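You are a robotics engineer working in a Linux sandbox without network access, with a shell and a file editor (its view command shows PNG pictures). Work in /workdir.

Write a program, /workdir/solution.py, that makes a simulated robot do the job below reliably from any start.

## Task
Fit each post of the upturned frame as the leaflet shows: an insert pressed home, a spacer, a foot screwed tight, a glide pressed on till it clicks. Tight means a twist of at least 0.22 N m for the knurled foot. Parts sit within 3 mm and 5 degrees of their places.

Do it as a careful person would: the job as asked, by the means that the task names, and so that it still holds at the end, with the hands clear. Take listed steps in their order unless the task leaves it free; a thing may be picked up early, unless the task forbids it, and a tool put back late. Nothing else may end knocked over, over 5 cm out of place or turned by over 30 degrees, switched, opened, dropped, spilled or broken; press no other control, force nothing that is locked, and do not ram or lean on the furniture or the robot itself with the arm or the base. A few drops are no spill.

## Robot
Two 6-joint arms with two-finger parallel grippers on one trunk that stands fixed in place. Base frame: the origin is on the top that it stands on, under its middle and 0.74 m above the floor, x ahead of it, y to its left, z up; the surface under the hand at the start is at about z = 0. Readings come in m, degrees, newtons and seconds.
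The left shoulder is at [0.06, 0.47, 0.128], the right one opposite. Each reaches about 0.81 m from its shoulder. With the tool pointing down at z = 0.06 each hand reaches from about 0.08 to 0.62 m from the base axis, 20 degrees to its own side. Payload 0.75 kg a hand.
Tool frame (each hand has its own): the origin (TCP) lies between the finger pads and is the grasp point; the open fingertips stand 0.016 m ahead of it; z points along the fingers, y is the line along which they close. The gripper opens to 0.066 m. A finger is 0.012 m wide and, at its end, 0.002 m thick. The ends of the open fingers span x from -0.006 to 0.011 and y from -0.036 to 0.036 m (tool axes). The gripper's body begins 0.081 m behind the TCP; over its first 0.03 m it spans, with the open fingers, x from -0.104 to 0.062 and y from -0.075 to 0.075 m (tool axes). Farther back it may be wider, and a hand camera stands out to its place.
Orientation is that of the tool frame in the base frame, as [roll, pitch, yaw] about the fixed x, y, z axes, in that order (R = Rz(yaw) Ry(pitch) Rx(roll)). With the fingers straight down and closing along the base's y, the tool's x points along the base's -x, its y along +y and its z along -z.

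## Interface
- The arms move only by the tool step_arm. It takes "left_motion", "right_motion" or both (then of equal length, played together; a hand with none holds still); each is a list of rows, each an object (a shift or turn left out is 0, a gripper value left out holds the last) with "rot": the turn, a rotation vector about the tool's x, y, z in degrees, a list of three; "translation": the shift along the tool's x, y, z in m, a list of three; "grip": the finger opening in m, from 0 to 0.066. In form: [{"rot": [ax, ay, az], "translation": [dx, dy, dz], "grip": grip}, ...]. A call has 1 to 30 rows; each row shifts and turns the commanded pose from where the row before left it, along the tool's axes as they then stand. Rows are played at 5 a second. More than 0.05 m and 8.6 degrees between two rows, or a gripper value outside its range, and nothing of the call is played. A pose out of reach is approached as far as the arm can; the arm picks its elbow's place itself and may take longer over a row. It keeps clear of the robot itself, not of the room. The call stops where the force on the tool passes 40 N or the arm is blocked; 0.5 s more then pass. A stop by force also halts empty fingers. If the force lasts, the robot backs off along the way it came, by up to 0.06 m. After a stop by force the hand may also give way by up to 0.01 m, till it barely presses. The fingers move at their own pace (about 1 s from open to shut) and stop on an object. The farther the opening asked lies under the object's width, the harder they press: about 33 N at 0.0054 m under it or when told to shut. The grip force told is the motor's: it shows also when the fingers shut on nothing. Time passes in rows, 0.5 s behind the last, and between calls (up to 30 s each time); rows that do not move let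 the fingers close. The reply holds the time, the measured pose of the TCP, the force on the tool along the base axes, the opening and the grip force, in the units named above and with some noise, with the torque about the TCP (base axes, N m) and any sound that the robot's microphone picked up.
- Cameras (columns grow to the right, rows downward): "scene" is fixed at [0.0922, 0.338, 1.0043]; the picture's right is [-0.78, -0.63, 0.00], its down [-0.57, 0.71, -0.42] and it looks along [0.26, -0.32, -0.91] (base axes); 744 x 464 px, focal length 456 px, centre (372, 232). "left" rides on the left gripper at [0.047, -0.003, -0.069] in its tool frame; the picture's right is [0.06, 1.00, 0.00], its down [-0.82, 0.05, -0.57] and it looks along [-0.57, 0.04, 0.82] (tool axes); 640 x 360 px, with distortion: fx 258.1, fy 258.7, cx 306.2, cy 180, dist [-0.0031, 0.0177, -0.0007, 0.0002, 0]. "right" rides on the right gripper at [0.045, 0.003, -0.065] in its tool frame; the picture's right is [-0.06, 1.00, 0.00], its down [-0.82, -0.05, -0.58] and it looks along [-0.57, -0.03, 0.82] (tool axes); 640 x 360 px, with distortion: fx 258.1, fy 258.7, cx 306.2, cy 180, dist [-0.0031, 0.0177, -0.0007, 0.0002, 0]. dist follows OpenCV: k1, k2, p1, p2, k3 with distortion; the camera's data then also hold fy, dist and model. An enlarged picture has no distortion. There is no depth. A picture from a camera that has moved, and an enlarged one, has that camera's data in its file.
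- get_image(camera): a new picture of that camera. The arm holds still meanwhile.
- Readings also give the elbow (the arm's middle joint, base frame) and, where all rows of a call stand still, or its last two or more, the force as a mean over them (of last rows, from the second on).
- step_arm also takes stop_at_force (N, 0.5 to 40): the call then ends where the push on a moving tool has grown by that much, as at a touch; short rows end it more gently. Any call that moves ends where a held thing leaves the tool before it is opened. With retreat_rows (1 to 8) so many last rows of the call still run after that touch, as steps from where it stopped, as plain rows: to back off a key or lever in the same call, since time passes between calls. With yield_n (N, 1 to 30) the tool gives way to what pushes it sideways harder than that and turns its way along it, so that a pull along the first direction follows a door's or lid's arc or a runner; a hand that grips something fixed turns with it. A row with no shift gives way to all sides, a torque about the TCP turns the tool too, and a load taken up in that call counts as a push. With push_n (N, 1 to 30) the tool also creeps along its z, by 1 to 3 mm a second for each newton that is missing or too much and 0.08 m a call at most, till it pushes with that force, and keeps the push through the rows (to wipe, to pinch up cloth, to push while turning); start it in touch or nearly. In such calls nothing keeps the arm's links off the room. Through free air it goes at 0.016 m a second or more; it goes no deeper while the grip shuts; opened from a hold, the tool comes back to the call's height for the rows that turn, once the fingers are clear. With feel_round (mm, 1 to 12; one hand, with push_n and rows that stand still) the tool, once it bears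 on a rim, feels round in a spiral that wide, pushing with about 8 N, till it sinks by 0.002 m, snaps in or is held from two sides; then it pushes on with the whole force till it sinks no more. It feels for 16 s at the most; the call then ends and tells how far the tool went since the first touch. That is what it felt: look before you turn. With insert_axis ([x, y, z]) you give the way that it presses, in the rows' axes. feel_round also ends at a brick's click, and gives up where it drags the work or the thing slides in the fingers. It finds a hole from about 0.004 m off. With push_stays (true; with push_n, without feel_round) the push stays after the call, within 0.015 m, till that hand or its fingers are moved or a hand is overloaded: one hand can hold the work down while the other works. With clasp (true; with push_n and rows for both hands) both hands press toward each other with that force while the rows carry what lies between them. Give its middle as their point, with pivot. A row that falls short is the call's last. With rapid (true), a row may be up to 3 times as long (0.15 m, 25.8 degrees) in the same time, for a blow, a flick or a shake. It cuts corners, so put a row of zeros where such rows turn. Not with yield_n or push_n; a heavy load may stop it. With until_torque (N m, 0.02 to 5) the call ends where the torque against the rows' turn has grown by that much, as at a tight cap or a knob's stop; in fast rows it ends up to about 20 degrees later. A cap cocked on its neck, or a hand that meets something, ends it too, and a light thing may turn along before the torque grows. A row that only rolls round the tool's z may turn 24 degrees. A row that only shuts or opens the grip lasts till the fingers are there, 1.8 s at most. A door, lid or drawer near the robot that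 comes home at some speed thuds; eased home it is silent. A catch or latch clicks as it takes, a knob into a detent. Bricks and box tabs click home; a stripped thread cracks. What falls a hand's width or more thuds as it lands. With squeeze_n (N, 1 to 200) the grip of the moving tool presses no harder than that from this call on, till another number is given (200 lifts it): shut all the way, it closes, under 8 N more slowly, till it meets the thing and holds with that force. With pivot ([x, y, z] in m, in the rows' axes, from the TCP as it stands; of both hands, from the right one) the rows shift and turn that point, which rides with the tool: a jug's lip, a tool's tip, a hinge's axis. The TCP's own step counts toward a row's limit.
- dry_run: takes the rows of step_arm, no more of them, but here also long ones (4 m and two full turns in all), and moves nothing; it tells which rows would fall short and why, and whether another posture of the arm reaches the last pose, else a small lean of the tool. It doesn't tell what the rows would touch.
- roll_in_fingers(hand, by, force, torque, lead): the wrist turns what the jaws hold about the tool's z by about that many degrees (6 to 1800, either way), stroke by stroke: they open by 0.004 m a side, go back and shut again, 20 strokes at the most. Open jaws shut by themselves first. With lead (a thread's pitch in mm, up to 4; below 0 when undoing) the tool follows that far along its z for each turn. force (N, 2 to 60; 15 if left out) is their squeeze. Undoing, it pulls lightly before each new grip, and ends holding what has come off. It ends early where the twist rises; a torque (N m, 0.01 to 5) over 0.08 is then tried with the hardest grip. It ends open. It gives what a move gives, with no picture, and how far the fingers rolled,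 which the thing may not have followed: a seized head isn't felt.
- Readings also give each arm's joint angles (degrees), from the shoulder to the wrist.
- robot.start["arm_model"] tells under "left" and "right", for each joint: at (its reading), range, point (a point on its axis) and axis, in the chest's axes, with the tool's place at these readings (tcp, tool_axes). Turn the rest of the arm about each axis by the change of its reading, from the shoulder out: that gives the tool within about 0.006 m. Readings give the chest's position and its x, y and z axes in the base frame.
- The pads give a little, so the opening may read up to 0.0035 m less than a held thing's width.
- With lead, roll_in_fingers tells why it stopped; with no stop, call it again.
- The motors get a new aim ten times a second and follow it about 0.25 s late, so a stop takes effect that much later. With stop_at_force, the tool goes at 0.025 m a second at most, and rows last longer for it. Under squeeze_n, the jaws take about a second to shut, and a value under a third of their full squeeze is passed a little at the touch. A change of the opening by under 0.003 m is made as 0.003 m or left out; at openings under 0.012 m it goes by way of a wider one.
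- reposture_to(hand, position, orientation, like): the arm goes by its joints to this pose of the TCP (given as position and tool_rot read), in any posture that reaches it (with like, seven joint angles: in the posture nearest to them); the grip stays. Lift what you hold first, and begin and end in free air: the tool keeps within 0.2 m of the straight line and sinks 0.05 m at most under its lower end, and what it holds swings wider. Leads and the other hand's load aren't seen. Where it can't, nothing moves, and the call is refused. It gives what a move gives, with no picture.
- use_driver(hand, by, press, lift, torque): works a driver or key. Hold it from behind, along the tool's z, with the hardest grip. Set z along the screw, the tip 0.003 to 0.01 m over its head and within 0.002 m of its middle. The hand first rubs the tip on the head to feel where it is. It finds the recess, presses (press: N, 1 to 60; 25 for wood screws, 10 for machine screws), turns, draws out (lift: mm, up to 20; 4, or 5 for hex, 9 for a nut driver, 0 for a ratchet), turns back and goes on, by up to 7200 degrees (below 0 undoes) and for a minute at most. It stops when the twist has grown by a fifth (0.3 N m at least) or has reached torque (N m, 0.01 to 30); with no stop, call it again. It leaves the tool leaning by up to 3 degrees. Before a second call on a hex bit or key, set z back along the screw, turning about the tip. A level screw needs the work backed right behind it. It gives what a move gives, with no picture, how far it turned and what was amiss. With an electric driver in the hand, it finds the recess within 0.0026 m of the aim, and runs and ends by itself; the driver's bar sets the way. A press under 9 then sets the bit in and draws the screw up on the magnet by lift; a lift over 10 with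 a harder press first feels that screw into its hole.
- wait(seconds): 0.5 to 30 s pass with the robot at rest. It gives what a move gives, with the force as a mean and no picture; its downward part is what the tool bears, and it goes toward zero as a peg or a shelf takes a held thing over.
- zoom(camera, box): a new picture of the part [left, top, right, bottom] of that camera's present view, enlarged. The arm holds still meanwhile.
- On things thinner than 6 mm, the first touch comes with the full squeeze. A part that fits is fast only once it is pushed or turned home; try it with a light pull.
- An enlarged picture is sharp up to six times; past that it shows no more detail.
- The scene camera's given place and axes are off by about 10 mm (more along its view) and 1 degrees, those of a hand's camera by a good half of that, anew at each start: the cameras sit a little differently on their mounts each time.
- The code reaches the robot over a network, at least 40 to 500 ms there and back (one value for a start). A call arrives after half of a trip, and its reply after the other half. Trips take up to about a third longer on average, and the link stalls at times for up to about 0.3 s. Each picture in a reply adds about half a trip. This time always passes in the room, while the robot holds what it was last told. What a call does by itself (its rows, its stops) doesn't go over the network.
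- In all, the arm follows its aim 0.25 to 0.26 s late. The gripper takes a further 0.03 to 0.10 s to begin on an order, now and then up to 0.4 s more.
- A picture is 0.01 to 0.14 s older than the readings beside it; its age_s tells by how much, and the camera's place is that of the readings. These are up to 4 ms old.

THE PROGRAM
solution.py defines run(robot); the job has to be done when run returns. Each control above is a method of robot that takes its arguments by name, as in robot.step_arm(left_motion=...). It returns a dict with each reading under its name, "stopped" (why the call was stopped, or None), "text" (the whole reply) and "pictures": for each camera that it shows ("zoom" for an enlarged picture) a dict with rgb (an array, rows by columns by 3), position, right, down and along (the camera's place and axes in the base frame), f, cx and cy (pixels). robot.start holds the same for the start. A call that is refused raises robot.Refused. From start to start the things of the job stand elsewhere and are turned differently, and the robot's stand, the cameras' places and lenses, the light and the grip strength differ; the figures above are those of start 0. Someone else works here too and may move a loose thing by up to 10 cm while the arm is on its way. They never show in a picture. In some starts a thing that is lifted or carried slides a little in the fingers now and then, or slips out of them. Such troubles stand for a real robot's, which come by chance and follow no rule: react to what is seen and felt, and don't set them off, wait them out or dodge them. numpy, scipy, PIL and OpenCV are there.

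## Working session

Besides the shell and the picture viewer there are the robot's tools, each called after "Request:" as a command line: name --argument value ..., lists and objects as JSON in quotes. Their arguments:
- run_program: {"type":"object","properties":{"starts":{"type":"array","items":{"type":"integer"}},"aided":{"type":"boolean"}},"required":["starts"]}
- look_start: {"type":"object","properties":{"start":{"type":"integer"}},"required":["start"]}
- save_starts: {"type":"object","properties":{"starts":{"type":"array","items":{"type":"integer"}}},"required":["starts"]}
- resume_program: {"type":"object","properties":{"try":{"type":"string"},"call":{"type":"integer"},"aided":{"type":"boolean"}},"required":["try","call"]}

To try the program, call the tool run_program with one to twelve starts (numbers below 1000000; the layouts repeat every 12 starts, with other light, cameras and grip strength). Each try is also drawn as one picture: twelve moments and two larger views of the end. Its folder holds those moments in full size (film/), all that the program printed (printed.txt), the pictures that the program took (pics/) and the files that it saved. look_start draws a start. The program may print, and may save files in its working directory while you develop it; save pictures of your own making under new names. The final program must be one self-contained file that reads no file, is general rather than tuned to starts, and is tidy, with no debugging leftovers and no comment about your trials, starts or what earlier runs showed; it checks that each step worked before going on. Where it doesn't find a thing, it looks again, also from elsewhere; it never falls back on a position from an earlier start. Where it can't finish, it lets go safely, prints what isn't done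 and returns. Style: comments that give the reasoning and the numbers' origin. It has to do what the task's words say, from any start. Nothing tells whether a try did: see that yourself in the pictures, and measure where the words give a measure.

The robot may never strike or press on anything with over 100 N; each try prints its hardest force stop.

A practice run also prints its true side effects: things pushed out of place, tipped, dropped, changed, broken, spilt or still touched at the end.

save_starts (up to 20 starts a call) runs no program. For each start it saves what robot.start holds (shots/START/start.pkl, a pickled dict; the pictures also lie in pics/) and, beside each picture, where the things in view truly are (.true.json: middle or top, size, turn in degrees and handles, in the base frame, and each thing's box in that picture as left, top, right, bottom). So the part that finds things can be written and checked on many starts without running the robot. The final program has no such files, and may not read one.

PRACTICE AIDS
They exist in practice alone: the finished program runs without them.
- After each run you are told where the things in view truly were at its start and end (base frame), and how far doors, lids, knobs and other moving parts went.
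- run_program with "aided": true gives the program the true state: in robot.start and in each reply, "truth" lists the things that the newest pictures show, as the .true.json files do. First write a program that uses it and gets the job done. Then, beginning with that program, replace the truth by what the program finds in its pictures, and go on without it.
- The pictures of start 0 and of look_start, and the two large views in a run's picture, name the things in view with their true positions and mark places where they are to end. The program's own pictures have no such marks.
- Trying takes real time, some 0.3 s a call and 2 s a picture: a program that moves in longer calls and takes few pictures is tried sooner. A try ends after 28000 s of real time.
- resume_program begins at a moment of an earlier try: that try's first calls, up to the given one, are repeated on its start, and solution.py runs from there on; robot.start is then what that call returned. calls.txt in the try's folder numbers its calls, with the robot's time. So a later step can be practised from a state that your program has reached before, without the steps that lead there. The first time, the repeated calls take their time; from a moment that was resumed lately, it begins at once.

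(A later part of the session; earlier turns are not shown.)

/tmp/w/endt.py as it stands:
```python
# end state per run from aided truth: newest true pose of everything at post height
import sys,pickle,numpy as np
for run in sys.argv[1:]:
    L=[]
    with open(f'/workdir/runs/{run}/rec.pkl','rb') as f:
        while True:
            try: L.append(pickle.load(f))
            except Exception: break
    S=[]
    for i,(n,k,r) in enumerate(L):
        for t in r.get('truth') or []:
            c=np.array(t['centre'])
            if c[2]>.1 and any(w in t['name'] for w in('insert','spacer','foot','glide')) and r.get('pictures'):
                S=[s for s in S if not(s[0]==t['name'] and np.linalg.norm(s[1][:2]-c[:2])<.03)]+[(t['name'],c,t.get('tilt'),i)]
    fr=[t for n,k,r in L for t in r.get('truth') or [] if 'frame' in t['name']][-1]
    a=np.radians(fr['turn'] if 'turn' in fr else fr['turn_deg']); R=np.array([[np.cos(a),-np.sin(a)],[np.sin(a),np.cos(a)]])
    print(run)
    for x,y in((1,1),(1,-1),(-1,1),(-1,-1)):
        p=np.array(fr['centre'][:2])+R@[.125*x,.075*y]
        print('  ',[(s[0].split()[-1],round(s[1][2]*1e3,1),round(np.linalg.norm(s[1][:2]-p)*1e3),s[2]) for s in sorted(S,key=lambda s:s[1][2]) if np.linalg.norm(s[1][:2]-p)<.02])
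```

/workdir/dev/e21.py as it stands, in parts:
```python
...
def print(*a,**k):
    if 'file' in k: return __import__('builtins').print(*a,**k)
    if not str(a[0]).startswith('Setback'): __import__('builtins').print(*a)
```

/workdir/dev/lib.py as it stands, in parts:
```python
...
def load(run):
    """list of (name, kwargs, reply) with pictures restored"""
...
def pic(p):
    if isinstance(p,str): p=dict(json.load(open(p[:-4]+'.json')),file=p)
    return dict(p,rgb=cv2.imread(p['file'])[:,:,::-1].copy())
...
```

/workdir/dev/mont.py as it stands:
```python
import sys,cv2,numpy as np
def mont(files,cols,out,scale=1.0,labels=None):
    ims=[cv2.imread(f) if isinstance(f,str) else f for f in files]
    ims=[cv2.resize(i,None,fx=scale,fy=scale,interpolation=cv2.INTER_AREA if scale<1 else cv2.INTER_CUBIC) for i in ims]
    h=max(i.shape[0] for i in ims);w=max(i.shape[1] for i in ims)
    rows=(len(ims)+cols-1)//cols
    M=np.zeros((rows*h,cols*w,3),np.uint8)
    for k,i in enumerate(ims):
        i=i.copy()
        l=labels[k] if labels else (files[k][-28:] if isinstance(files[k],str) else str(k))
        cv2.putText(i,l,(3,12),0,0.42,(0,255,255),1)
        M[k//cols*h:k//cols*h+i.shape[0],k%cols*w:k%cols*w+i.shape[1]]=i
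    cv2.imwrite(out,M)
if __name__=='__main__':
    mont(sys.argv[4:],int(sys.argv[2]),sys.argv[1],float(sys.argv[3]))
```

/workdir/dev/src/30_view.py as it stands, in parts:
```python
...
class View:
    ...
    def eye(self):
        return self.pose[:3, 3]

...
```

```bash
cd /workdir/runs; sed -i "s/fr\['turn'\] if 'turn' in fr else fr\['turn_deg'\]/fr['yaw']/" /tmp/w/endt.py; python /tmp/w/endt.py 024_start14 024_start15 024_start17 024_start12 024_start28 024_start18 2>&1 | sed 's/np.float64//g'; cat > /tmp/w/calls.py <<'E'
import sys,pickle,numpy as np
run,a,b=sys.argv[1],int(sys.argv[2]),int(sys.argv[3]); side=sys.argv[4] if len(sys.argv)>4 else 'left'; L=[]
with open(f'/workdir/runs/{run}/rec.pkl','rb') as f:
    while True:
        try: L.append(pickle.load(f))
        except Exception: break
for i in range(a,b+1):
    n,k,r=L[i]
    rows=k.get(side+'_motion')
    print(i,n,len(rows) if rows else '',{x:y for x,y in k.items() if 'motion' not in x and x not in('like','position','orientation')},[x['grip'] for x in rows or [] if 'grip' in x][:1],r.get(side+'_position'),r.get(side+'_ft_force'),r.get(side+'_grip_width'),(r.get('stopped') or '')[:70],r.get('heard') or '')
E
python /tmp/w/calls.py 024_start28 349 362; python /tmp/w/calls.py 024_start17 354 361; python /tmp/w/calls.py 024_start18 418 428;  python /tmp/w/calls.py 024_start18 462 468
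```

```text
024_start14
   [('insert', (115.0), 1, 0), ('spacer', (132.0), 2, 0), ('foot', (140.0), 1, 0), ('glide', (160.0), 1, 0)]
   [('insert', (115.0), 2, 0), ('spacer', (132.0), 2, 0), ('foot', (140.0), 2, 0), ('glide', (160.0), 2, 0)]
   [('insert', (115.0), 1, 0), ('spacer', (132.0), 1, 0), ('foot', (140.0), 1, 0), ('glide', (160.0), 1, 0)]
   [('insert', (115.0), 1, 0), ('spacer', (132.0), 1, 0), ('foot', (140.0), 1, 0), ('glide', (160.0), 1, 0)]
024_start15
   [('insert', (115.0), 1, 0), ('spacer', (132.0), 1, 0), ('foot', (140.0), 1, 0), ('glide', (160.0), 1, 0)]
   [('insert', (115.0), 0, 0), ('spacer', (132.0), 0, 0), ('foot', (140.0), 0, 0), ('glide', (160.0), 0, 0)]
   [('insert', (115.0), 0, 0), ('spacer', (132.0), 0, 0), ('foot', (140.0), 0, 0), ('glide', (160.0), 0, 0)]
   [('insert', (115.0), 1, 0), ('spacer', (132.0), 1, 0), ('foot', (140.0), 1, 0), ('glide', (160.0), 1, 0)]
024_start17
   [('insert', (115.0), 0, 0), ('spacer', (132.0), 1, 0), ('foot', (140.0), 0, 0), ('glide', (160.0), 0, 0)]
   [('insert', (115.0), 0, 0), ('spacer', (132.0), 1, 0), ('foot', (140.0), 0, 0), ('glide', (223.0), 10, 9)]
   [('insert', (115.0), 1, 0), ('spacer', (132.0), 1, 0), ('foot', (140.0), 1, 0), ('glide', (160.0), 1, 0)]
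   [('insert', (115.0), 1, 0), ('spacer', (132.0), 1, 0), ('foot', (140.0), 1, 0), ('glide', (160.0), 1, 0)]
024_start12
   [('insert', (115.0), 1, 0), ('spacer', (132.0), 0, 0), ('foot', (140.0), 1, 0), ('glide', (160.0), 1, 0)]
   [('insert', (115.0), 0, 0), ('spacer', (132.0), 0, 0), ('foot', (140.0), 0, 0), ('glide', (160.0), 0, 0)]
   [('insert', (115.0), 0, 0), ('spacer', (132.0), 0, 0), ('foot', (140.0), 0, 0), ('glide', (160.0), 0, 0)]
   [('insert', (115.0), 0, 0), ('spacer', (132.0), 2, 0), ('foot', (140.0), 0, 0), ('glide', (160.0), 0, 0)]
024_start28
   [('insert', (115.0), 1, 0), ('spacer', (132.0), 2, 0), ('foot', (140.0), 1, 0), ('glide', (220.0), 17, 2)]
   [('insert', (115.0), 0, 0), ('spacer', (132.0), 1, 0), ('foot', (140.0), 0, 0), ('glide', (160.0), 0, 0)]
   [('insert', (115.0), 0, 0), ('spacer', (132.0), 0, 0), ('foot', (140.0), 0, 0), ('glide', (160.0), 0, 0)]
   [('insert', (115.0), 1, 0), ('spacer', (132.0), 1, 0), ('foot', (140.0), 1, 0), ('glide', (160.0), 1, 0)]
024_start18
   [('insert', (115.0), 0, 0), ('spacer', (132.0), 1, 0), ('foot', (140.0), 0, 0), ('glide', (160.0), 0, 0)]
   [('insert', (115.0), 1, 0), ('spacer', (132.0), 0, 0), ('foot', (140.0), 1, 0), ('glide', (160.0), 1, 0)]
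   [('insert', (115.0), 0, 0), ('spacer', (132.0), 1, 0), ('foot', (140.0), 0, 0), ('glide', (160.0), 0, 0)]
   [('insert', (115.0), 1, 0), ('spacer', (132.0), 0, 0), ('foot', (140.0), 1, 0), ('glide', (160.0), 1, 0)]
349 step_arm 13 {} [] [0.2394, 0.4746, 0.0707] [0.0, -1.9, 1.7] 0.0475  
350 step_arm 1 {} [] [0.2393, 0.4746, 0.0706] [0.3, -0.5, 1.6] 0.0475  
351 get_image  {'camera': 'left'} [] None None None  
352 step_arm 4 {} [] [0.2414, 0.4719, 0.0292] [0.2, 0.4, 1.2] 0.0475  
353 step_arm 14 {'stop_at_force': 25} [] [0.2426, 0.4715, 0.0163] [-0.5, 0.0, 5.6] 0.0475 stopped in row 14 (left hand): the force on the tool changed by as muc 
354 step_arm 1 {} [0.0555] [0.2433, 0.4722, 0.0166] [0.6, 2.7, 2.8] 0.0553  
355 step_arm 6 {} [] [0.2447, 0.4723, 0.059] [0.1, -0.7, -1.1] 0.0556  
356 dry_run 28 {} [0.048] None None None  
357 dry_run 28 {} [0.048] None None None  
358 dry_run 28 {} [0.048] None None None  
359 dry_run 28 {} [0.048] None None None  
360 dry_run 28 {} [0.048] None None None  
361 dry_run 28 {} [0.048] None None None  
362 step_arm 1 {} [0.048] [0.2457, 0.4726, 0.0602] [0.7, 0.3, -1.0] 0.0475  
354 step_arm 11 {} [] [0.2168, 0.4301, 0.0718] [1.7, -0.8, -0.2] 0.0476  
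355 step_arm 1 {} [] [0.2168, 0.4301, 0.0715] [1.6, -0.6, 0.6] 0.0476  
356 get_image  {'camera': 'left'} [] None None None  
357 step_arm 4 {} [] [0.2198, 0.4284, 0.0297] [1.2, 0.6, 1.9] 0.0476  
358 step_arm 14 {'stop_at_force': 25} [] [0.221, 0.4276, 0.0172] [1.0, -0.9, 3.9] 0.0478 stopped in row 14 (left hand): the force on the tool changed by as muc 
359 step_arm 1 {} [0.0558] [0.2189, 0.4252, 0.0176] [-0.9, -2.8, 4.7] 0.0554  
360 step_arm 6 {} [] [0.2208, 0.4265, 0.0594] [-1.3, 0.4, -1.4] 0.056  
361 dry_run 28 {} [0.048] None None None  
418 step_arm 3 {} [] [0.4762, 0.1656, 0.1151] [-4.9, 3.5, -0.8] 0.0644  
419 step_arm 1 {} [] [0.4762, 0.1655, 0.1151] [-3.4, 2.7, -0.7] 0.0644  
420 get_image  {'camera': 'left'} [] None None None  
421 step_arm 4 {} [] [0.4579, 0.1659, 0.0668] [4.2, -2.8, -0.7] 0.0644  
422 step_arm 16 {'stop_at_force': 25} [] [0.4562, 0.1664, 0.0435] [-2.8, 1.2, 0.1] 0.0644  
423 step_arm 15 {'stop_at_force': 25} [] [0.4599, 0.1567, 0.0419] [0.3, 0.6, 1.4] 0.0644  
424 step_arm 15 {'stop_at_force': 25} [] [0.4593, 0.1548, 0.0399] [-0.5, -0.2, 1.9] 0.0644  
425 step_arm 1 {'squeeze_n': 200} [0.0] [0.4575, 0.1495, 0.0419] [-0.4, -1.8, 7.6] 0.024  
426 step_arm 1 {} [0.032] [0.4566, 0.1521, 0.0392] [-0.9, 1.0, 1.0] 0.032  
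427 step_arm 6 {} [] [0.4562, 0.1522, 0.0722] [-0.2, 0.0, -0.7] 0.032  
428 step_arm 1 {} [0.064] [0.4569, 0.1524, 0.0739] [0.7, -0.7, -1.1] 0.0636  
462 step_arm 26 {} [] [0.3962, 0.117, 0.2238] [-0.1, 0.5, -0.8] 0.0644  
463 step_arm 1 {} [] [0.3959, 0.1175, 0.2239] [-0.9, 2.4, -1.6] 0.0644  
464 get_image  {'camera': 'left'} [] None None None  
465 step_arm 4 {} [] [0.3986, 0.1141, 0.1834] [3.0, -3.9, 1.0] 0.0644  
466 step_arm 14 {'stop_at_force': 25} [] [0.4007, 0.1162, 0.1767] [1.2, 2.5, 13.9] 0.064  
467 step_arm 1 {} [0.066] [0.4007, 0.1162, 0.1767] [2.0, 2.1, 13.2] 0.064  
468 step_arm 6 {} [] [0.3975, 0.1157, 0.2068] [-2.3, 3.9, -1.8] 0.0644  
```

```bash
cd /workdir/runs; cat > /tmp/w/h1.py <<'E'
import sys,pickle,numpy as np,glob
out=[]
for run in sorted(glob.glob('/workdir/runs/02[04]_start*')):
    L=[]
    with open(run+'/rec.pkl','rb') as f:
        while True:
            try: L.append(pickle.load(f))
            except Exception: break
    i=1
    def iscdt(c):
        n,k,r=c
        if n!='step_arm' or k.get('stop_at_force')!=25: return None
        for s in('left','right'):
            if s+'_motion' in k and len(k[s+'_motion'])>=14 and {} in k[s+'_motion']: return s
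    while i<len(L):
        s=iscdt(L[i])
        if s:
            j=i
            while j+1<len(L) and iscdt(L[j+1]): j+=1
            if j>i and 'refused' not in L[i][2] and 'refused' not in L[j][2]:
                a,b,p=[np.array(L[x][2].get(s+'_position',[0,0,0])) for x in(i,j,i-1)]
                out.append((np.linalg.norm((a-b)[:2])*1e3,run.split('/')[-1],i,s,(a-b)*1e3,b, np.array(L[i][2][s+'_joint angles'])-np.array(L[j][2][s+'_joint angles']),L[j][2][s+'_joint angles']))
            else: out.append((0,))
            i=j
        i+=1
d=np.array([o[0] for o in out]); print(len(d),np.percentile(d,[50,75,90,95,99]).round(1))
np.set_printoptions(precision=2,suppress=True,linewidth=200)
for o in sorted(out,key=lambda o:-o[0])[:22]: print(round(o[0],1),*o[1:4],o[4].round(1),o[5].round(2),o[6],np.round(o[7]))
E
python /tmp/w/h1.py; grep "top .* glide" 024_start28/out.txt | tail -2 | sed 's/np.float..//g' | cut -c1-260
```

```text
691 [ 2.2  3.8  6.3  9.  13.8]
17.3 024_start18 478 left [ 1.9 17.2  4.1] [0.4  0.1  0.16] [-1.8 -2.5  0.   3.3  0.4 -0.5 -2.2] [47. 29.  0. 61.  2. 89. -4.]
16.8 024_start18 445 left [ 1.6 16.7  2.9] [0.4  0.1  0.18] [-1.8 -2.4  0.   3.4  0.9 -0.5 -2.1] [ 46.  30.   0.  56.   4.  94. 135.]
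15.4 024_start18 344 left [-0.5 15.4  3.9] [0.25 0.34 0.15] [-2.8 -1.5  0.   0.9 -0.5  1.1 -3.1] [ 36. -10.   0. 118.  -1.  90.  -9.]
15.0 024_start14 763 left [-13.1   7.4  10.7] [0.36 0.01 0.34] [ 0.1 -2.4  0.   2.1  0.9  1.4 -1.4] [ 40.  10.   0.  95. 103.  52.   8.]
14.5 024_start18 376 left [-0.5 14.5  3. ] [0.25 0.09 0.15] [-0.8 -2.7  0.   3.6  0.  -0.8 -0.8] [ 64.  24.   0.  73.  -1.  98. -12.]
14.5 024_start18 394 left [-1.7 14.4  2.6] [0.47 0.34 0.02] [-1.7 -1.3  0.   1.8 -0.1 -0.6 -1.6] [ 22.  33.   0.  85. -10.  78. 144.]
14.0 024_start18 434 left [-0.6 14.   8.6] [0.14 0.02 0.04] [-0.5 -3.2  0.   3.5  0.6 -0.4 -1. ] [79. 27.  0. 89.  2. 64. 33.]
13.8 024_start15 445 left [-13.7  -1.6   8. ] [0.37 0.22 0.15] [ 1.5 -2.7  0.   2.  -0.1 -0.3  1.1] [ 38.   8.   0.  95.   1.  75. -66.]
12.8 024_start15 510 left [-12.4  -3.1   2.4] [0.14 0.36 0.03] [ 2.  -2.   0.   1.9  1.4 -0.5  0.5] [ 26.   2.   0. 144.  19.  72. 145.]
12.7 024_start18 308 left [-2.  12.5  3.6] [0.4  0.1  0.15] [-1.  -2.2  0.   3.   0.5 -0.4 -1.1] [47. 29.  0. 63.  1. 86. 46.]
12.5 024_start12 417 left [-0.5 12.5  0.9] [0.42 0.26 0.15] [-0.9 -1.5  0.   2.  -1.3 -0.8  1.1] [32. 14.  0. 88. -4. 79. 28.]
12.4 024_start18 333 left [-1.3 12.3  1.6] [0.24 0.43 0.02] [-3.8  0.4  0.  -0.5 -0.6  1.8 -3.6] [ -3.  -6.   0. 145.  18.  57.  30.]
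12.1 024_start15 434 left [-11.7  -3.    4.3] [0.37 0.22 0.15] [ 1.4 -1.7  0.   1.4  0.  -0.1  1.6] [39.  8.  0. 95. -1. 75. 25.]
12.0 024_start18 422 left [-3.1 11.6  3.6] [0.46 0.15 0.04] [-1.  -1.7  0.   2.6  0.1  0.1 -1.4] [  35.   42.    0.   63.    8.   82. -148.]
11.8 024_start18 365 left [-0.2 11.8  4.6] [0.65 0.47 0.02] [-1.4  0.   0.  -0.9  0.6  1.2 -1.2] [ -6.  50.   0.  54.  22.  68. 106.]
11.4 024_start12 428 left [-0.2 11.4 -2.5] [0.43 0.26 0.15] [-0.8 -1.1  0.   2.2 -1.1 -1.1  0.5] [32. 14.  0. 87. -3. 79. 28.]
11.4 024_start18 404 left [ 1.4 11.3  4.4] [0.4  0.35 0.15] [-2.7 -0.5  0.  -0.4  2.1  1.3 -3.4] [ 20. -10.   0. 118.  -0.  52.   5.]
11.0 024_start18 297 left [-0.6 11.   6.2] [0.4  0.1  0.15] [-1.  -1.9  0.   1.9  0.4  0.2 -0.8] [47. 29.  0. 64.  1. 85. 46.]
11.0 024_start12 336 left [ 8.   7.5 -1.9] [0.42 0.   0.16] [-0.5 -1.5  0.   3.6 -1.4 -2.4  1.2] [ 58.  47.   0.  32. -19.  91.  53.]
10.9 024_start12 407 left [-1.4 10.8 -0.8] [0.32 0.38 0.02] [-1.3 -0.7  0.   1.1 -1.5 -0.4  0.9] [ 20.   0.   0. 135.  -3.  46.   2.]
10.7 024_start12 290 left [ 8.7  6.2 -1.4] [0.42 0.   0.15] [-0.7 -0.4  0.   1.  -0.9 -1.2 -0.3] [ 49.  40.   0.  46.  10.  79. -46.]
10.6 024_start12 270 left [ 7.   8.  -5.5] [0.42 0.01 0.15] [-0.7 -0.8  0.   2.3 -0.8 -1.7 -0.2] [ 48.  39.   0.  48.  11.  77. 133.]
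  top 1126 glide ((0.99), (1.0), [0.0, -0.0, 2.1, 0.0]) ((0.99), (1.0), [0.1, -0.1, 2.0, 1.1]) [('s', [225, 351, 132], 0), ('g', [225, 351, 162], 0), ('i', [225, 351, 115], 0), ('f', [225, 351, 140], 0)]
  top 1141 glide ((0.97), (1.0), [0.0, 0.1, 0.5, 0.0]) ((0.99), (1.0), [0.1, 0.1, 0.7, 1.9]) [('s', [225, 351, 132], 0), ('g', [225, 351, 160], 0), ('i', [225, 351, 115], 0), ('f', [225, 351, 140], 0)]
```

```bash
cd /workdir/runs; cat > /tmp/w/h2.py <<'E'
import sys,pickle,numpy as np
from scipy.spatial.transform import Rotation as R
run,side,a,b,st=sys.argv[1],sys.argv[2],int(sys.argv[3]),int(sys.argv[4]),int(sys.argv[5]); L=[]
with open(f'/workdir/runs/{run}/rec.pkl','rb') as f:
    while True:
        try: L.append(pickle.load(f))
        except Exception: break
np.set_printoptions(precision=1,suppress=True,linewidth=200)
T=None; last=0
for i,(n,k,r) in enumerate(L):
    if n=='reposture_to' and k['hand']==side:
        T=np.eye(4); T[:3,:3]=R.from_euler('xyz',k['orientation'],degrees=True).as_matrix(); T[:3,3]=k['position']
        if a<=i<=b: print(i,'REPOSTURE')
    if n=='step_arm' and side+'_motion' in k and T is not None and 'refused' not in r:
        for row in k[side+'_motion']:
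            S=np.eye(4); S[:3,3]=row.get('translation',[0,0,0]); S[:3,:3]=R.from_rotvec(row.get('rot',[0,0,0]),degrees=True).as_matrix(); T=T@S
        if a<=i<=b and (i-last>=st or r.get('stopped')):
            last=i
            M=R.from_euler('xyz',r[side+'_tool_rot'],degrees=True).as_matrix()
            print(i,len(k[side+'_motion']),(np.array(r[side+'_position'])*1e3).round(),((r[side+'_position']-T[:3,3])*1e3),R.from_matrix(M@T[:3,:3].T).as_rotvec(degrees=True),(r.get('stopped') or '')[:60],r['text'].split('chest axes')[-1].split(']]')[-1].strip()[:100].replace('\n',' ') if st==1 else '')
E
python /tmp/w/h2.py 024_start18 left 0 560 14
```

```text
3 REPOSTURE
14 1 [268.  77. 315.] [-1.6 -2.6 -8.8] [ 1.2  0.6 -0.5]  
28 26 [413. 309. 301.] [  1.7  -2.4 -12.7] [ 1.1  1.8 -0.5]  
61 15 [426. 210. 259.] [-1.1 -0.7 -7.8] [ 0.7  1.1 -0.2]  
75 1 [394.  75. 204.] [-2.4  0.5 -9.5] [ 1.   0.6 -0.3]  
89 2 [397.  89. 147.] [ 1.4 -0.4 -0.2] [-0.1 -0.1  0. ]  
103 2 [402.  97. 139.] [ 4.1  1.1 -2.1] [ 0.5 -0.  -0. ]  
117 2 [402.  97. 144.] [ 4.1  2.4 -1.1] [ 0.3  0.  -0. ]  
132 4 [398. 472.  63.] [-1.3  1.2  1.2] [-0.5  0.4  0.3]  
146 2 [250. 344. 148.] [1.  1.2 1.8] [-0.1  0.1  0.4]  
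160 15 [251. 345. 153.] [1.5 2.  2.6] [0.2 0.1 0.5]  
174 17 [397. 578. 101.] [-4.4 -0.4 -1.7] [-0.6  1.1  0.5]  
188 6 [244.  96. 162.] [-2.   0.9 -7.7] [1.4 0.8 0. ]  
202 1 [245.  94. 136.] [3.6 5.5 5. ] [-0.1  0.1 -0.2]  
216 2 [244.  93. 144.] [0.9 7.4 2.7] [0.4 0.1 0. ]  
231 4 [455. 546.  64.] [-0.8  7.3  1.5] [-0.7  0.9  0.3]  
245 2 [398. 347. 147.] [-1.2 10.   4.1] [0.1 0.4 0. ]  
259 1 [396. 354. 208.] [ 0.9  9.1 -2.2] [ 0.1  1.4 -0. ]  
273 1 [401. 346. 180.] [-2.9 11.9 -5.5] [ 0.2  2.1 -0.2]  
287 14 [518. 532.  24.] [-3.7 11.3  0.1] [-0.4  0.8 -0. ]  
301 2 [400.  98. 147.] [-0.2 13.9  0.7] [ 0.1  0.6 -0.4]  
315 1 [400.  96. 146.] [-1.7 15.   2.6] [ 0.3  0.8 -0.2]  
329 28 [250. 450.  80.] [-0.4 13.6  4.7] [-0.9  0.2 -0.4]  
343 6 [247. 354. 164.] [-1.7 12.9  0.9] [-0.1  1.5 -0.9]  
357 11 [242. 358. 208.] [-1.7 12.9  2. ] [-0.1  1.  -0.7]  
371 30 [451. 168. 323.] [  5.7  10.7 -13.8] [1.  2.5 0.3]  
385 7 [244. 111. 207.] [-2.1 12.  -5. ] [1.6 1.1 0. ]  
399 3 [482. 322.  72.] [-1.4 16.1 -3.8] [0.4 1.1 0.2]  
413 7 [398. 357. 207.] [-1.4 11.4 -2.7] [-0.   1.6 -0.9]  
427 6 [456. 152.  72.] [ -5.1  14.8 -17.8] [ 1.5  2.6 -0.9]  
441 25 [399. 129. 238.] [ 1.2 14.4 -2.4] [ 0.8  1.7 -1.2]  
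455 3 [397.  97. 190.] [ 2.1 18.7 -4.9] [ 0.9  1.4 -0.5]  
469 1 [398. 116. 207.] [ 2.  21.  -3.7] [ 0.7  1.3 -0.4]  
483 1 [396.  96. 156.] [ 3.3 19.5 -5.1] [ 0.5  0.8 -0.3]  
497 15 [396.  96. 161.] [ 2.5 20.9 -2.1] [ 0.8  0.8 -0.5]  
511 15 [397.  96. 159.] [ 2.8 21.3 -2.8] [ 0.9  1.1 -0.3]  
525 1 [394.  96. 149.] [  0.8  20.3 -10.4] [ 1.3  1.4 -0.3]  
539 15 [396.  97. 156.] [ 1.3 21.4 -4.9] [ 1.1  1.  -0.1]  
541 30 [396.  97. 155.] [ 1.2 21.  -5.5] [ 1.1  2.8 42.8] stopped in row 6 (left hand): the torque grew by the amount  
543 REPOSTURE
546 30 [396.  96. 156.] [-3.3  0.3 -9.4] [ 1.8  3.  46. ] stopped in row 4 (left hand): the torque grew by the amount  
548 REPOSTURE
560 1 [478. 176. 148.] [ -0.8  -1.6 -18. ] [ 1.1  1.7 -0.1]  
```

```bash
cd /workdir/runs; grep -l refused */out.txt | head; awk '/^CK 386/,/^CK 618/' 024_start12/out.txt | grep -v -E "cdt|choose|  post|  load" | sed 's/np.float..//g' | cut -c1-230
```

```text
CK 386
  top 390 spacer ((0.53), (0.92), [-0.1, -0.0, 5.4, 0.0]) ((0.84), (0.97), [-0.7, -3.1, 1.7, 17.4]) [('s', [267, 251, 134], 7), ('i', [268, 253, 115], 0)]
  match 0.97
  gripped 0.0371 27.1
TROUBLE 395 the fingers closed to 37 mm, not on the spacer
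  top 401 spacer ((0.38), (0.9), [-0.0, -0.0, 0.6, 0.0]) ((0.79), (0.92), [-1.1, -1.5, 4.2, 5.8]) [('s', [267, 251, 134], 7), ('i', [268, 253, 115], 0)]
  match 0.92
CK 401
 take 405 spacer left [312. 377.   6.] 0 1 22 1.71 [-0.1 -0.3 -0. ] 0.3
  gripped 0.0245 26.6
  over 419 [-0.2  0.4  3.5]
  down 4.4 [-0.2  0.4  3.5] [-0.5, 1.4, 6.3]
CK 422
  top 426 spacer ((0.52), (0.92), [-0.0, 0.0, 0.9, 0.0]) ((0.81), (0.92), [2.8, 0.6, -0.5, 15.0]) [('s', [418, 256, 132], 0), ('i', [418, 255, 115], 0)]
  match 0.92
  gripped 0.0243 26.7
    ! 435 None stopped in row 1 (left hand): the held thing left the tool; the commanded pose is now the measured one
TROUBLE 435 the spacer has slipped out of the fingers
 take 442 spacer left [475. 321.   6.] 0 3 22 1.65 [-0.3 -1.3 -0.5] 0.2
  gripped 0.0247 26.7
    ! 447 None stopped in row 3 (left hand): the held thing left the tool; the commanded pose is now the measured one
TROUBLE 447 the spacer has slipped out of the fingers
 take 459 spacer left [475. 320.   6.] 0 3 22 1.63 [ 0.2 -1.4 -0.5] 0.2
  gripped 0.0245 26.5
  over 476 [-2.5  0.3  5.2]
  in [-2.5  0.   4.1] [0.6, -0.6, 10.2]
  down 2.5 [-2.6  0.   4.1] [0.9, 1.2, 11.4]
  over 496 [-0.2 -0.2  7.3]
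  down 3.2 [-0.7 -0.9  3.6] [1.0, -0.8, 0.5]
CK 501
  top 505 spacer ((0.5), (0.89), [-0.0, -0.1, 1.2, 0.0]) ((0.77), (0.91), [0.1, -0.9, 1.3, 1.1]) [('s', [272, 2, 132], 0), ('i', [272, 3, 115], 0)]
  match 0.91
CK 505
TROUBLE 549 no spacer was found
  top 555 spacer ((0.35), (0.73), [0.0, 0.0, -3.2, 0.0]) ((0.78), (0.94), [-6.9, 3.3, 4.3, 2.0]) [('s', [410, 258, 135], 0), ('i', [418, 255, 115], 0)]
  match 0.94
  gripped 0.0247 26.7
  spot [125. 175.] 1 0.0
  stood [-0.2 -1.4  0.3] 0.2
CK 576
 take 580 spacer left [125. 174.   6.] 0 1 22 1.71 [-0.4  0.   0.5] 0.1
  gripped 0.0247 26.9
  over 598 [-0.2 -0.2  4.8]
  down 2.9 [ 0.  -0.3  3.3] [0.4, 0.8, 0.8]
  over 610 [0.7 0.9 4.5]
  down 3.7 [0.8 0.6 3.8] [1.2, 0.1, 1.4]
CK 614
  top 618 spacer ((0.45), (0.93), [0.0, 0.0, 1.8, 0.0]) ((0.8), (0.91), [0.6, 1.8, 5.9, 4.4]) [('s', [419, 254, 132], 0), ('i', [418, 255, 115], 0)]
  match 0.91
CK 618
```

```bash
cd /workdir/runs; python /tmp/w/seq.py 024_start15 395 620; grep -E "nudge|!" 024_start15/out.txt | grep -v -E "snap|click|torque" | cut -c1-200; grep -E "!" 024_start12/out.txt | grep -v -E "snap|click|torque" | cut -c1-200; python /tmp/w/seq.py 024_start17 630 680
```

```text
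CK 401 
T 411 spacer is no longer where it was [([547, 426, 6], 0), ([373, 351, 6], 0)]
take 422 spacer left [368 350 5.] 0 0 22 1.79 [1.1 -0.5 1 ] 0.1 
over 437 
over 448 
CK 452 
CK 456 
T 489 no hand can get at spacer [([547, 426, 6], 0)]
CK 495 
take 508 spacer left [132 358 6.] 180 -25 22 1.89 [1.6 -1.2 0.7] 0.8 [([547, 426, 6], 0), ([136, 358, 6], 0)]
nudge 508 -25 [-0 -0 5.] [28 -10 0.] 138 
take 521 spacer left [153 350 7.] 180 -25 22 1.92 [-16.1 5.7 -0.1] 0.8 [([547, 426, 6], 0), ([139, 357, 6], 0)]
CK 521 
take 533 spacer left [137 355 7.] 30 45 11 1.85 [0.3 1 0.4] 0.8 
T 534 left hand was sent where it cannot go 
take 554 spacer left [137 356 7.] 180 -23 22 1.84 [-2 -0.1 -0.3] 0.2 
nudge 554 -23 [-3 -0 6.] [29 -6 0.] 143 
T 564 spacer is no longer where it was [([547, 426, 6], 0), ([166, 349, 6], 0)]
take 576 spacer left [165 346 13.] 100 38 22 1.57 [-2.3 1.3 -8 ] 0.5 
T 576 spacer lies differently now 
take 600 spacer left [163 348 5.] 5 54 11 1.75 [-0.7 1 2.3] 0.2 
over 614 
 nudge 508 -25 [-0. -0.  5.] [ 28. -10.   0.] 138
    ! 516 None stopped in row 7 (left hand): the force on the tool passed its limit at 40 N (the readings are from after the stop); the commanded pose is now the measured one
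 nudge 554 -23 [-3. -0.  6.] [29. -6.  0.] 143
    ! 435 None stopped in row 1 (left hand): the held thing left the tool; the commanded pose is now the measured one
    ! 447 None stopped in row 3 (left hand): the held thing left the tool; the commanded pose is now the measured one
    ! 642 None stopped in row 2 (left hand): the force on the tool passed its limit at 40 N (the readings are from after the stop); the commanded pose is now the measured one
    ! 735 None stopped in row 1 (left hand): the held thing left the tool; the commanded pose is now the measured one
    ! 999 None stopped in row 3 (left hand): the held thing left the tool; the commanded pose is now the measured one
CK 641 
T 645 foot is no longer where it was [([107, -274, 20], 180), ([326, -103, 20], 0)]
T 653 foot is no longer where it was 
take 662 foot right [112 -274 11.] 180 1 22 1.83 [0.2 2.6 0.9] 178.7 
meet 675 
```

```bash
cd /workdir/runs; cat > /tmp/w/hist.py <<'E'
# history of true places of one kind
import sys,pickle,numpy as np
run,kind,a,b=sys.argv[1],sys.argv[2],int(sys.argv[3]),int(sys.argv[4]); L=[]
with open(f'/workdir/runs/{run}/rec.pkl','rb') as f:
    while True:
        try: L.append(pickle.load(f))
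        except Exception: break
seen=[]
for i,(n,k,r) in enumerate(L):
    if not r.get('pictures') or not a<=i<=b: continue
    for t in r.get('truth') or []:
        if kind in t['name']:
            c=(np.array(t['centre'])*1e3).round()
            if not any(np.linalg.norm(c-s)<3 for s in seen): seen.append(c); print(i,c,t['tilt'],list(r['pictures']))
E
python /tmp/w/hist.py 024_start17 foot 0 700; awk '/^CK 641/,/^ take 662/' 024_start17/out.txt | cut -c1-200; python /tmp/w/calls.py 024_start15 508 520; python /tmp/w/calls.py 024_start12 637 648
```

```text
0 [ 117. -210.   23.] 5 ['scene', 'right', 'left']
0 [ 326. -103.   20.] 0 ['scene', 'right', 'left']
0 [ 217. -183.   24.] 0 ['scene', 'right', 'left']
9 [139. 172.  20.] 0 ['left']
428 [ 107. -274.   20.] 180 ['right']
428 [398. -14. 216.] 1 ['right']
446 [406.  -5. 146.] 0 ['right']
533 [407.  -5. 140.] 0 ['right']
548 [270. 238. 210.] 1 ['left']
564 [256. 245. 146.] 0 ['left']
641 [256. 245. 140.] 0 ['left']
673 [357. -10. 341.] 89 ['right']
687 [259. -14. 215.] 9 ['left']
CK 641
 choose [[1, 1], [30, 8]] [0, 0]
TROUBLE 645 the foot is no longer where it was
 choose [[1], [28]] [0, 0]
TROUBLE 653 the foot is no longer where it was
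 choose [[51], [51]] [0, 0]
 take 662 foot right [ 112. -274.   11.] 180 1 22 1.83 [0.2 2.6 0.9] 178.7
508 get_image  {'camera': 'left'} [] None None None  
509 step_arm 4 {} [] [0.1319, 0.3592, 0.0517] [2.0, -0.8, -0.5] 0.0  
510 step_arm 15 {'stop_at_force': 25} [] [0.1319, 0.3575, 0.0287] [1.2, 0.5, 1.4] 0.0  
511 step_arm 15 {'stop_at_force': 25} [] [0.1423, 0.3606, 0.027] [0.1, -0.3, 1.5] 0.0  
512 step_arm 15 {'stop_at_force': 25} [] [0.1437, 0.3596, 0.0273] [0.5, 0.8, 1.0] 0.0  
513 step_arm 15 {'stop_at_force': 25} [] [0.1443, 0.3606, 0.0263] [0.2, 0.1, 1.1] 0.0  
514 step_arm 2 {'stop_at_force': 25} [] [0.144, 0.3605, 0.024] [3.4, 1.0, 7.9] 0.0  
515 step_arm 2 {'stop_at_force': 25} [] [0.1439, 0.3605, 0.0238] [6.0, 4.2, 30.8] 0.0  
516 step_arm 12 {'stop_at_force': 20} [] [0.1467, 0.359, 0.0247] [0.4, -0.3, 0.1] 0.0 stopped in row 7 (left hand): the force on the tool passed its limit a 
517 step_arm 6 {} [] [0.1431, 0.3608, 0.0655] [-0.6, 0.3, -1.8] 0.0  
518 reposture_to  {'hand': 'left'} [] [0.1429, 0.361, 0.0662] [-1.4, 0.3, -0.4] 0.0  
519 step_arm 4 {} [] [0.1837, 0.3604, 0.0639] [-2.2, 0.1, 1.1] 0.0  
520 step_arm 1 {} [] [0.184, 0.3604, 0.064] [-2.5, 0.4, -0.7] 0.0  
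637 step_arm 15 {'stop_at_force': 25} [] [0.4193, 0.2534, 0.1737] [0.8, -0.5, -0.1] 0.0407  
638 step_arm 15 {'stop_at_force': 25} [] [0.419, 0.253, 0.1739] [-0.9, 0.4, -0.2] 0.0407  
639 step_arm 15 {'stop_at_force': 25} [] [0.4207, 0.254, 0.1731] [0.8, -0.4, -0.1] 0.0407  
640 step_arm 2 {'stop_at_force': 25} [] [0.4207, 0.2532, 0.1703] [-1.1, 0.6, 0.4] 0.0407  
641 step_arm 2 {'stop_at_force': 25} [] [0.4212, 0.2523, 0.1685] [1.0, -0.3, 1.2] 0.0407  
642 step_arm 2 {'stop_at_force': 25} [] [0.4209, 0.2515, 0.1666] [1.4, -0.2, -0.5] 0.0403 stopped in row 2 (left hand): the force on the tool passed its limit a 
643 step_arm 30 {} [] [0.4232, 0.2512, 0.1718] [-2.7, 1.7, -1.6] 0.0403  
644 step_arm 11 {} [] [0.4228, 0.2518, 0.1701] [-1.0, -0.1, -0.9] 0.0403  
645 step_arm 2 {'stop_at_force': 25} [] [0.4212, 0.2521, 0.1654] [1.3, -1.1, -0.2] 0.0403  
646 step_arm 2 {'stop_at_force': 25} [] [0.4215, 0.252, 0.1645] [0.2, -1.4, 1.0] 0.0403  
647 step_arm 2 {'stop_at_force': 25} [] [0.4212, 0.2518, 0.1614] [0.3, 1.3, 0.4] 0.0403  
648 step_arm 1 {'stop_at_force': 25} [] [0.4212, 0.2519, 0.1607] [-0.7, -0.3, 1.0] 0.0403  
```

```bash
cd /workdir/runs; awk '/^CK 39/,/^CK 44/' 024_start17/out.txt | grep -v -E "  post|  load|match" | sed 's/np.float..//g'| cut -c1-170 | tail -22; cd ../dev; grep -n "def show" -A12 lib.py; python - <<'E'
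import pickle,numpy as np
L=[]
with open('/workdir/runs/024_start17/rec.pkl','rb') as f:
    while True:
        try: L.append(pickle.load(f))
        except Exception: break
for i,(n,k,r) in enumerate(L[:430]):
    if r.get('pictures'):
        t=[(np.array(t['centre'])*1e3).round().tolist() for t in r.get('truth') or [] if 'foot' in t['name'] and t['centre'][1]<-.19 and t['centre'][0]<.16]
        if t: print(i,list(r['pictures']),t)
E
```

```text
CK 390
 choose [[9]] [9]
 take 394 spacer left [395. 384.   6.] 0 0 22 1.76 [ 0.6 -0.1 -0. ] 0.0
   cdt 1 [-0.5 -0.   1.1] 1.1
  gripped 0.0244 32.9
   cdt 3 [-0.3  0.6  0.4] -0.9
  over 406 [-0.3  0.6  5.9]
  down 2.1 [-0.3  0.4  2.1] [0.4, -1.2, 0.2]
CK 410
  top 414 spacer ((0.79), (0.91), [-0.0, 0.0, 0.7, 0.0]) ((0.76), (0.92), [-0.3, -0.4, 0.2, 1.3]) [('s', [256, -5, 132], 0), ('i', [257, -5, 115], 0)]
CK 414
 choose [[1, 22, 30, 8], [1, 4, 1, 2], [13, 13, 14, 10], [1, 21, 30, 8]] [0, 0, 5, 0]
 take 419 foot right [ 223. -185.   28.] 20 8 22 1.83 [-1.9  4.9  3.9] 1.1
   cdt 2 [0.7 0.3 0.1] 0.0
  gripped 0.0403 33.4
   cdt 6 [-1.  -0.4 -1.4] 0.3
  over 435 [-1.  -0.4 19.1]
  down 6.0 [-0.1 -0.1  5.2] [2.8, 5.1, 2.7]
CK 442
101:def show(L,a,b,side='left'):
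102-    for i in range(a,b+1):
103-        n,k,r=L[i]; m=k.get(side+'_motion') or k.get('left_motion') or k.get('right_motion') or []
104-        tot=np.sum([x.get('translation',[0,0,0]) for x in m],0)*1e3 if m else ''
105-        print(i,n,len(m),np.round(tot,1) if m else '',{a:b for a,b in k.items() if 'motion' not in a and a not in('like','orientation')},np.round(np.array(r.get(side+'_position',[0,0,0]))*1e3,1),r.get(side+'_ft_force'),r.get(side+'_grip_width'),r.get('heard') or '',(r.get('stopped') or '')[:70],r.get('refused',''))
106-def view_at(job,L,n):
107-    for i in range(n,-1,-1):
108-        if 'left_position' in L[i][2]: job.link.readings=L[i][2]; break
109-    k=L[n][1]; a=job.arms[k['camera']=='right']; a.aim=np.zeros(6); v=a.view(pic(L[n][2]['pictures'][k['camera']])); v.n=n; v.truth=L[n][2].get('truth'); return v
110-def fitted_shape(job):
111-    shape=FRAME
112-    for each in job.posts:
113-        for kind,h in each.heights(): shape=shape.joined(kind.shape,each.at@shift(z=h))
0 ['scene', 'right', 'left'] [[117.0, -210.0, 23.0]]
6 ['left'] [[117.0, -210.0, 23.0]]
9 ['left'] [[117.0, -210.0, 23.0]]
12 ['left'] [[117.0, -210.0, 23.0]]
15 ['left'] [[117.0, -210.0, 23.0]]
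18 ['left'] [[117.0, -210.0, 23.0]]
21 ['left'] [[117.0, -210.0, 23.0]]
24 ['left'] [[117.0, -210.0, 23.0]]
27 ['left'] [[117.0, -210.0, 23.0]]
30 ['left'] [[117.0, -210.0, 23.0]]
35 ['right'] [[117.0, -210.0, 23.0]]
38 ['right'] [[117.0, -210.0, 23.0]]
41 ['right'] [[117.0, -210.0, 23.0]]
44 ['right'] [[117.0, -210.0, 23.0]]
47 ['right'] [[117.0, -210.0, 23.0]]
50 ['right'] [[117.0, -210.0, 23.0]]
53 ['right'] [[117.0, -210.0, 23.0]]
56 ['right'] [[117.0, -210.0, 23.0]]
59 ['right'] [[117.0, -210.0, 23.0]]
62 ['right'] [[117.0, -210.0, 23.0]]
65 ['right'] [[117.0, -210.0, 23.0]]
70 ['left'] [[117.0, -210.0, 23.0]]
78 ['left'] [[117.0, -210.0, 23.0]]
92 ['right'] [[117.0, -210.0, 23.0]]
110 ['right'] [[117.0, -210.0, 23.0]]
115 ['left'] [[117.0, -210.0, 23.0]]
123 ['left'] [[117.0, -210.0, 23.0]]
137 ['left'] [[117.0, -210.0, 23.0]]
153 ['left'] [[117.0, -210.0, 23.0]]
158 ['left'] [[117.0, -210.0, 23.0]]
167 ['left'] [[117.0, -210.0, 23.0]]
182 ['left'] [[117.0, -210.0, 23.0]]
197 ['left'] [[117.0, -210.0, 23.0]]
201 ['left'] [[117.0, -210.0, 23.0]]
211 ['left'] [[117.0, -210.0, 23.0]]
229 ['left'] [[117.0, -210.0, 23.0]]
246 ['left'] [[117.0, -210.0, 23.0]]
256 ['left'] [[117.0, -210.0, 23.0]]
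267 ['left'] [[117.0, -210.0, 23.0]]
287 ['left'] [[117.0, -210.0, 23.0]]
310 ['right'] [[117.0, -210.0, 23.0]]
321 ['left'] [[117.0, -210.0, 23.0]]
331 ['left'] [[117.0, -210.0, 23.0]]
346 ['left'] [[117.0, -210.0, 23.0]]
356 ['left'] [[117.0, -210.0, 23.0]]
371 ['left'] [[117.0, -210.0, 23.0]]
379 ['left'] [[117.0, -210.0, 23.0]]
390 ['left'] [[117.0, -210.0, 23.0]]
394 ['left'] [[117.0, -210.0, 23.0]]
402 ['left'] [[117.0, -210.0, 23.0]]
414 ['left'] [[117.0, -210.0, 23.0]]
419 ['right'] [[117.0, -210.0, 23.0]]
428 ['right'] [[107.0, -274.0, 20.0]]
```

```bash
cd /workdir/runs; python /tmp/w/calls.py 024_start17 415 429 right; cat > /tmp/w/m1.py <<'E'
import sys
exec(open('/workdir/dev/lib.py').read())
run=sys.argv[1]; L=load(run); ims=[]
for n in map(int,sys.argv[2:]):
    p=list(L[n][2]['pictures'].values())[0]; im=cv2.resize(pic(p)['rgb'][:,:,::-1].copy(),(640,360)); cv2.putText(im,str(n),(5,20),0,.7,(0,255,255),2); ims.append(im)
while len(ims)%2: ims.append(ims[0]*0)
cv2.imwrite('/tmp/w/a.png',np.vstack([np.hstack(ims[i:i+2]) for i in range(0,len(ims),2)]))
E
cd /workdir/dev; python /tmp/w/m1.py 024_start17 419 428 645 653 && echo ok
```

```text
415 step_arm 1 {} [0.064] [0.3236, -0.5282, 0.3006] [1.1, 0.5, 1.2] 0.0641  
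416 step_arm  {} [] [0.3235, -0.5281, 0.3002] [0.9, -0.1, 0.4] 0.0641  
417 step_arm 21 {} [] [0.2208, -0.2171, 0.1041] [0.7, 0.6, 1.9] 0.0641  
418 step_arm 1 {} [] [0.2207, -0.2171, 0.1039] [-0.6, -0.3, 1.3] 0.0641  
419 get_image  {'camera': 'right'} [] None None None  
420 step_arm 4 {} [] [0.2202, -0.185, 0.0727] [-0.9, -1.7, 0.8] 0.0641  
421 step_arm 16 {'stop_at_force': 25} [] [0.2166, -0.1842, 0.0415] [-0.7, 1.1, 0.6] 0.0641  
422 step_arm 14 {'stop_at_force': 25} [] [0.2191, -0.1854, 0.0416] [0.0, 0.7, 1.4] 0.0641  
423 step_arm 1 {'squeeze_n': 200} [0.0] [0.2197, -0.185, 0.0416] [0.2, 1.7, 3.6] 0.0403  
424 step_arm 4 {} [] [0.2205, -0.186, 0.0703] [-0.5, 1.0, -2.9] 0.0403  
425 step_arm 3 {} [] [0.2205, -0.2173, 0.1052] [-0.2, 0.8, -1.8] 0.0403  
426 step_arm 16 {} [] [0.4049, -0.0171, 0.2341] [-3.5, -5.0, -3.6] 0.0403  
427 step_arm 1 {} [] [0.4049, -0.017, 0.2342] [-3.1, -4.6, -2.8] 0.0403  
428 get_image  {'camera': 'right'} [] None None None  
429 step_arm 4 {} [] [0.4108, -0.0067, 0.1919] [-0.4, 0.2, 1.0] 0.0403  
ok
```

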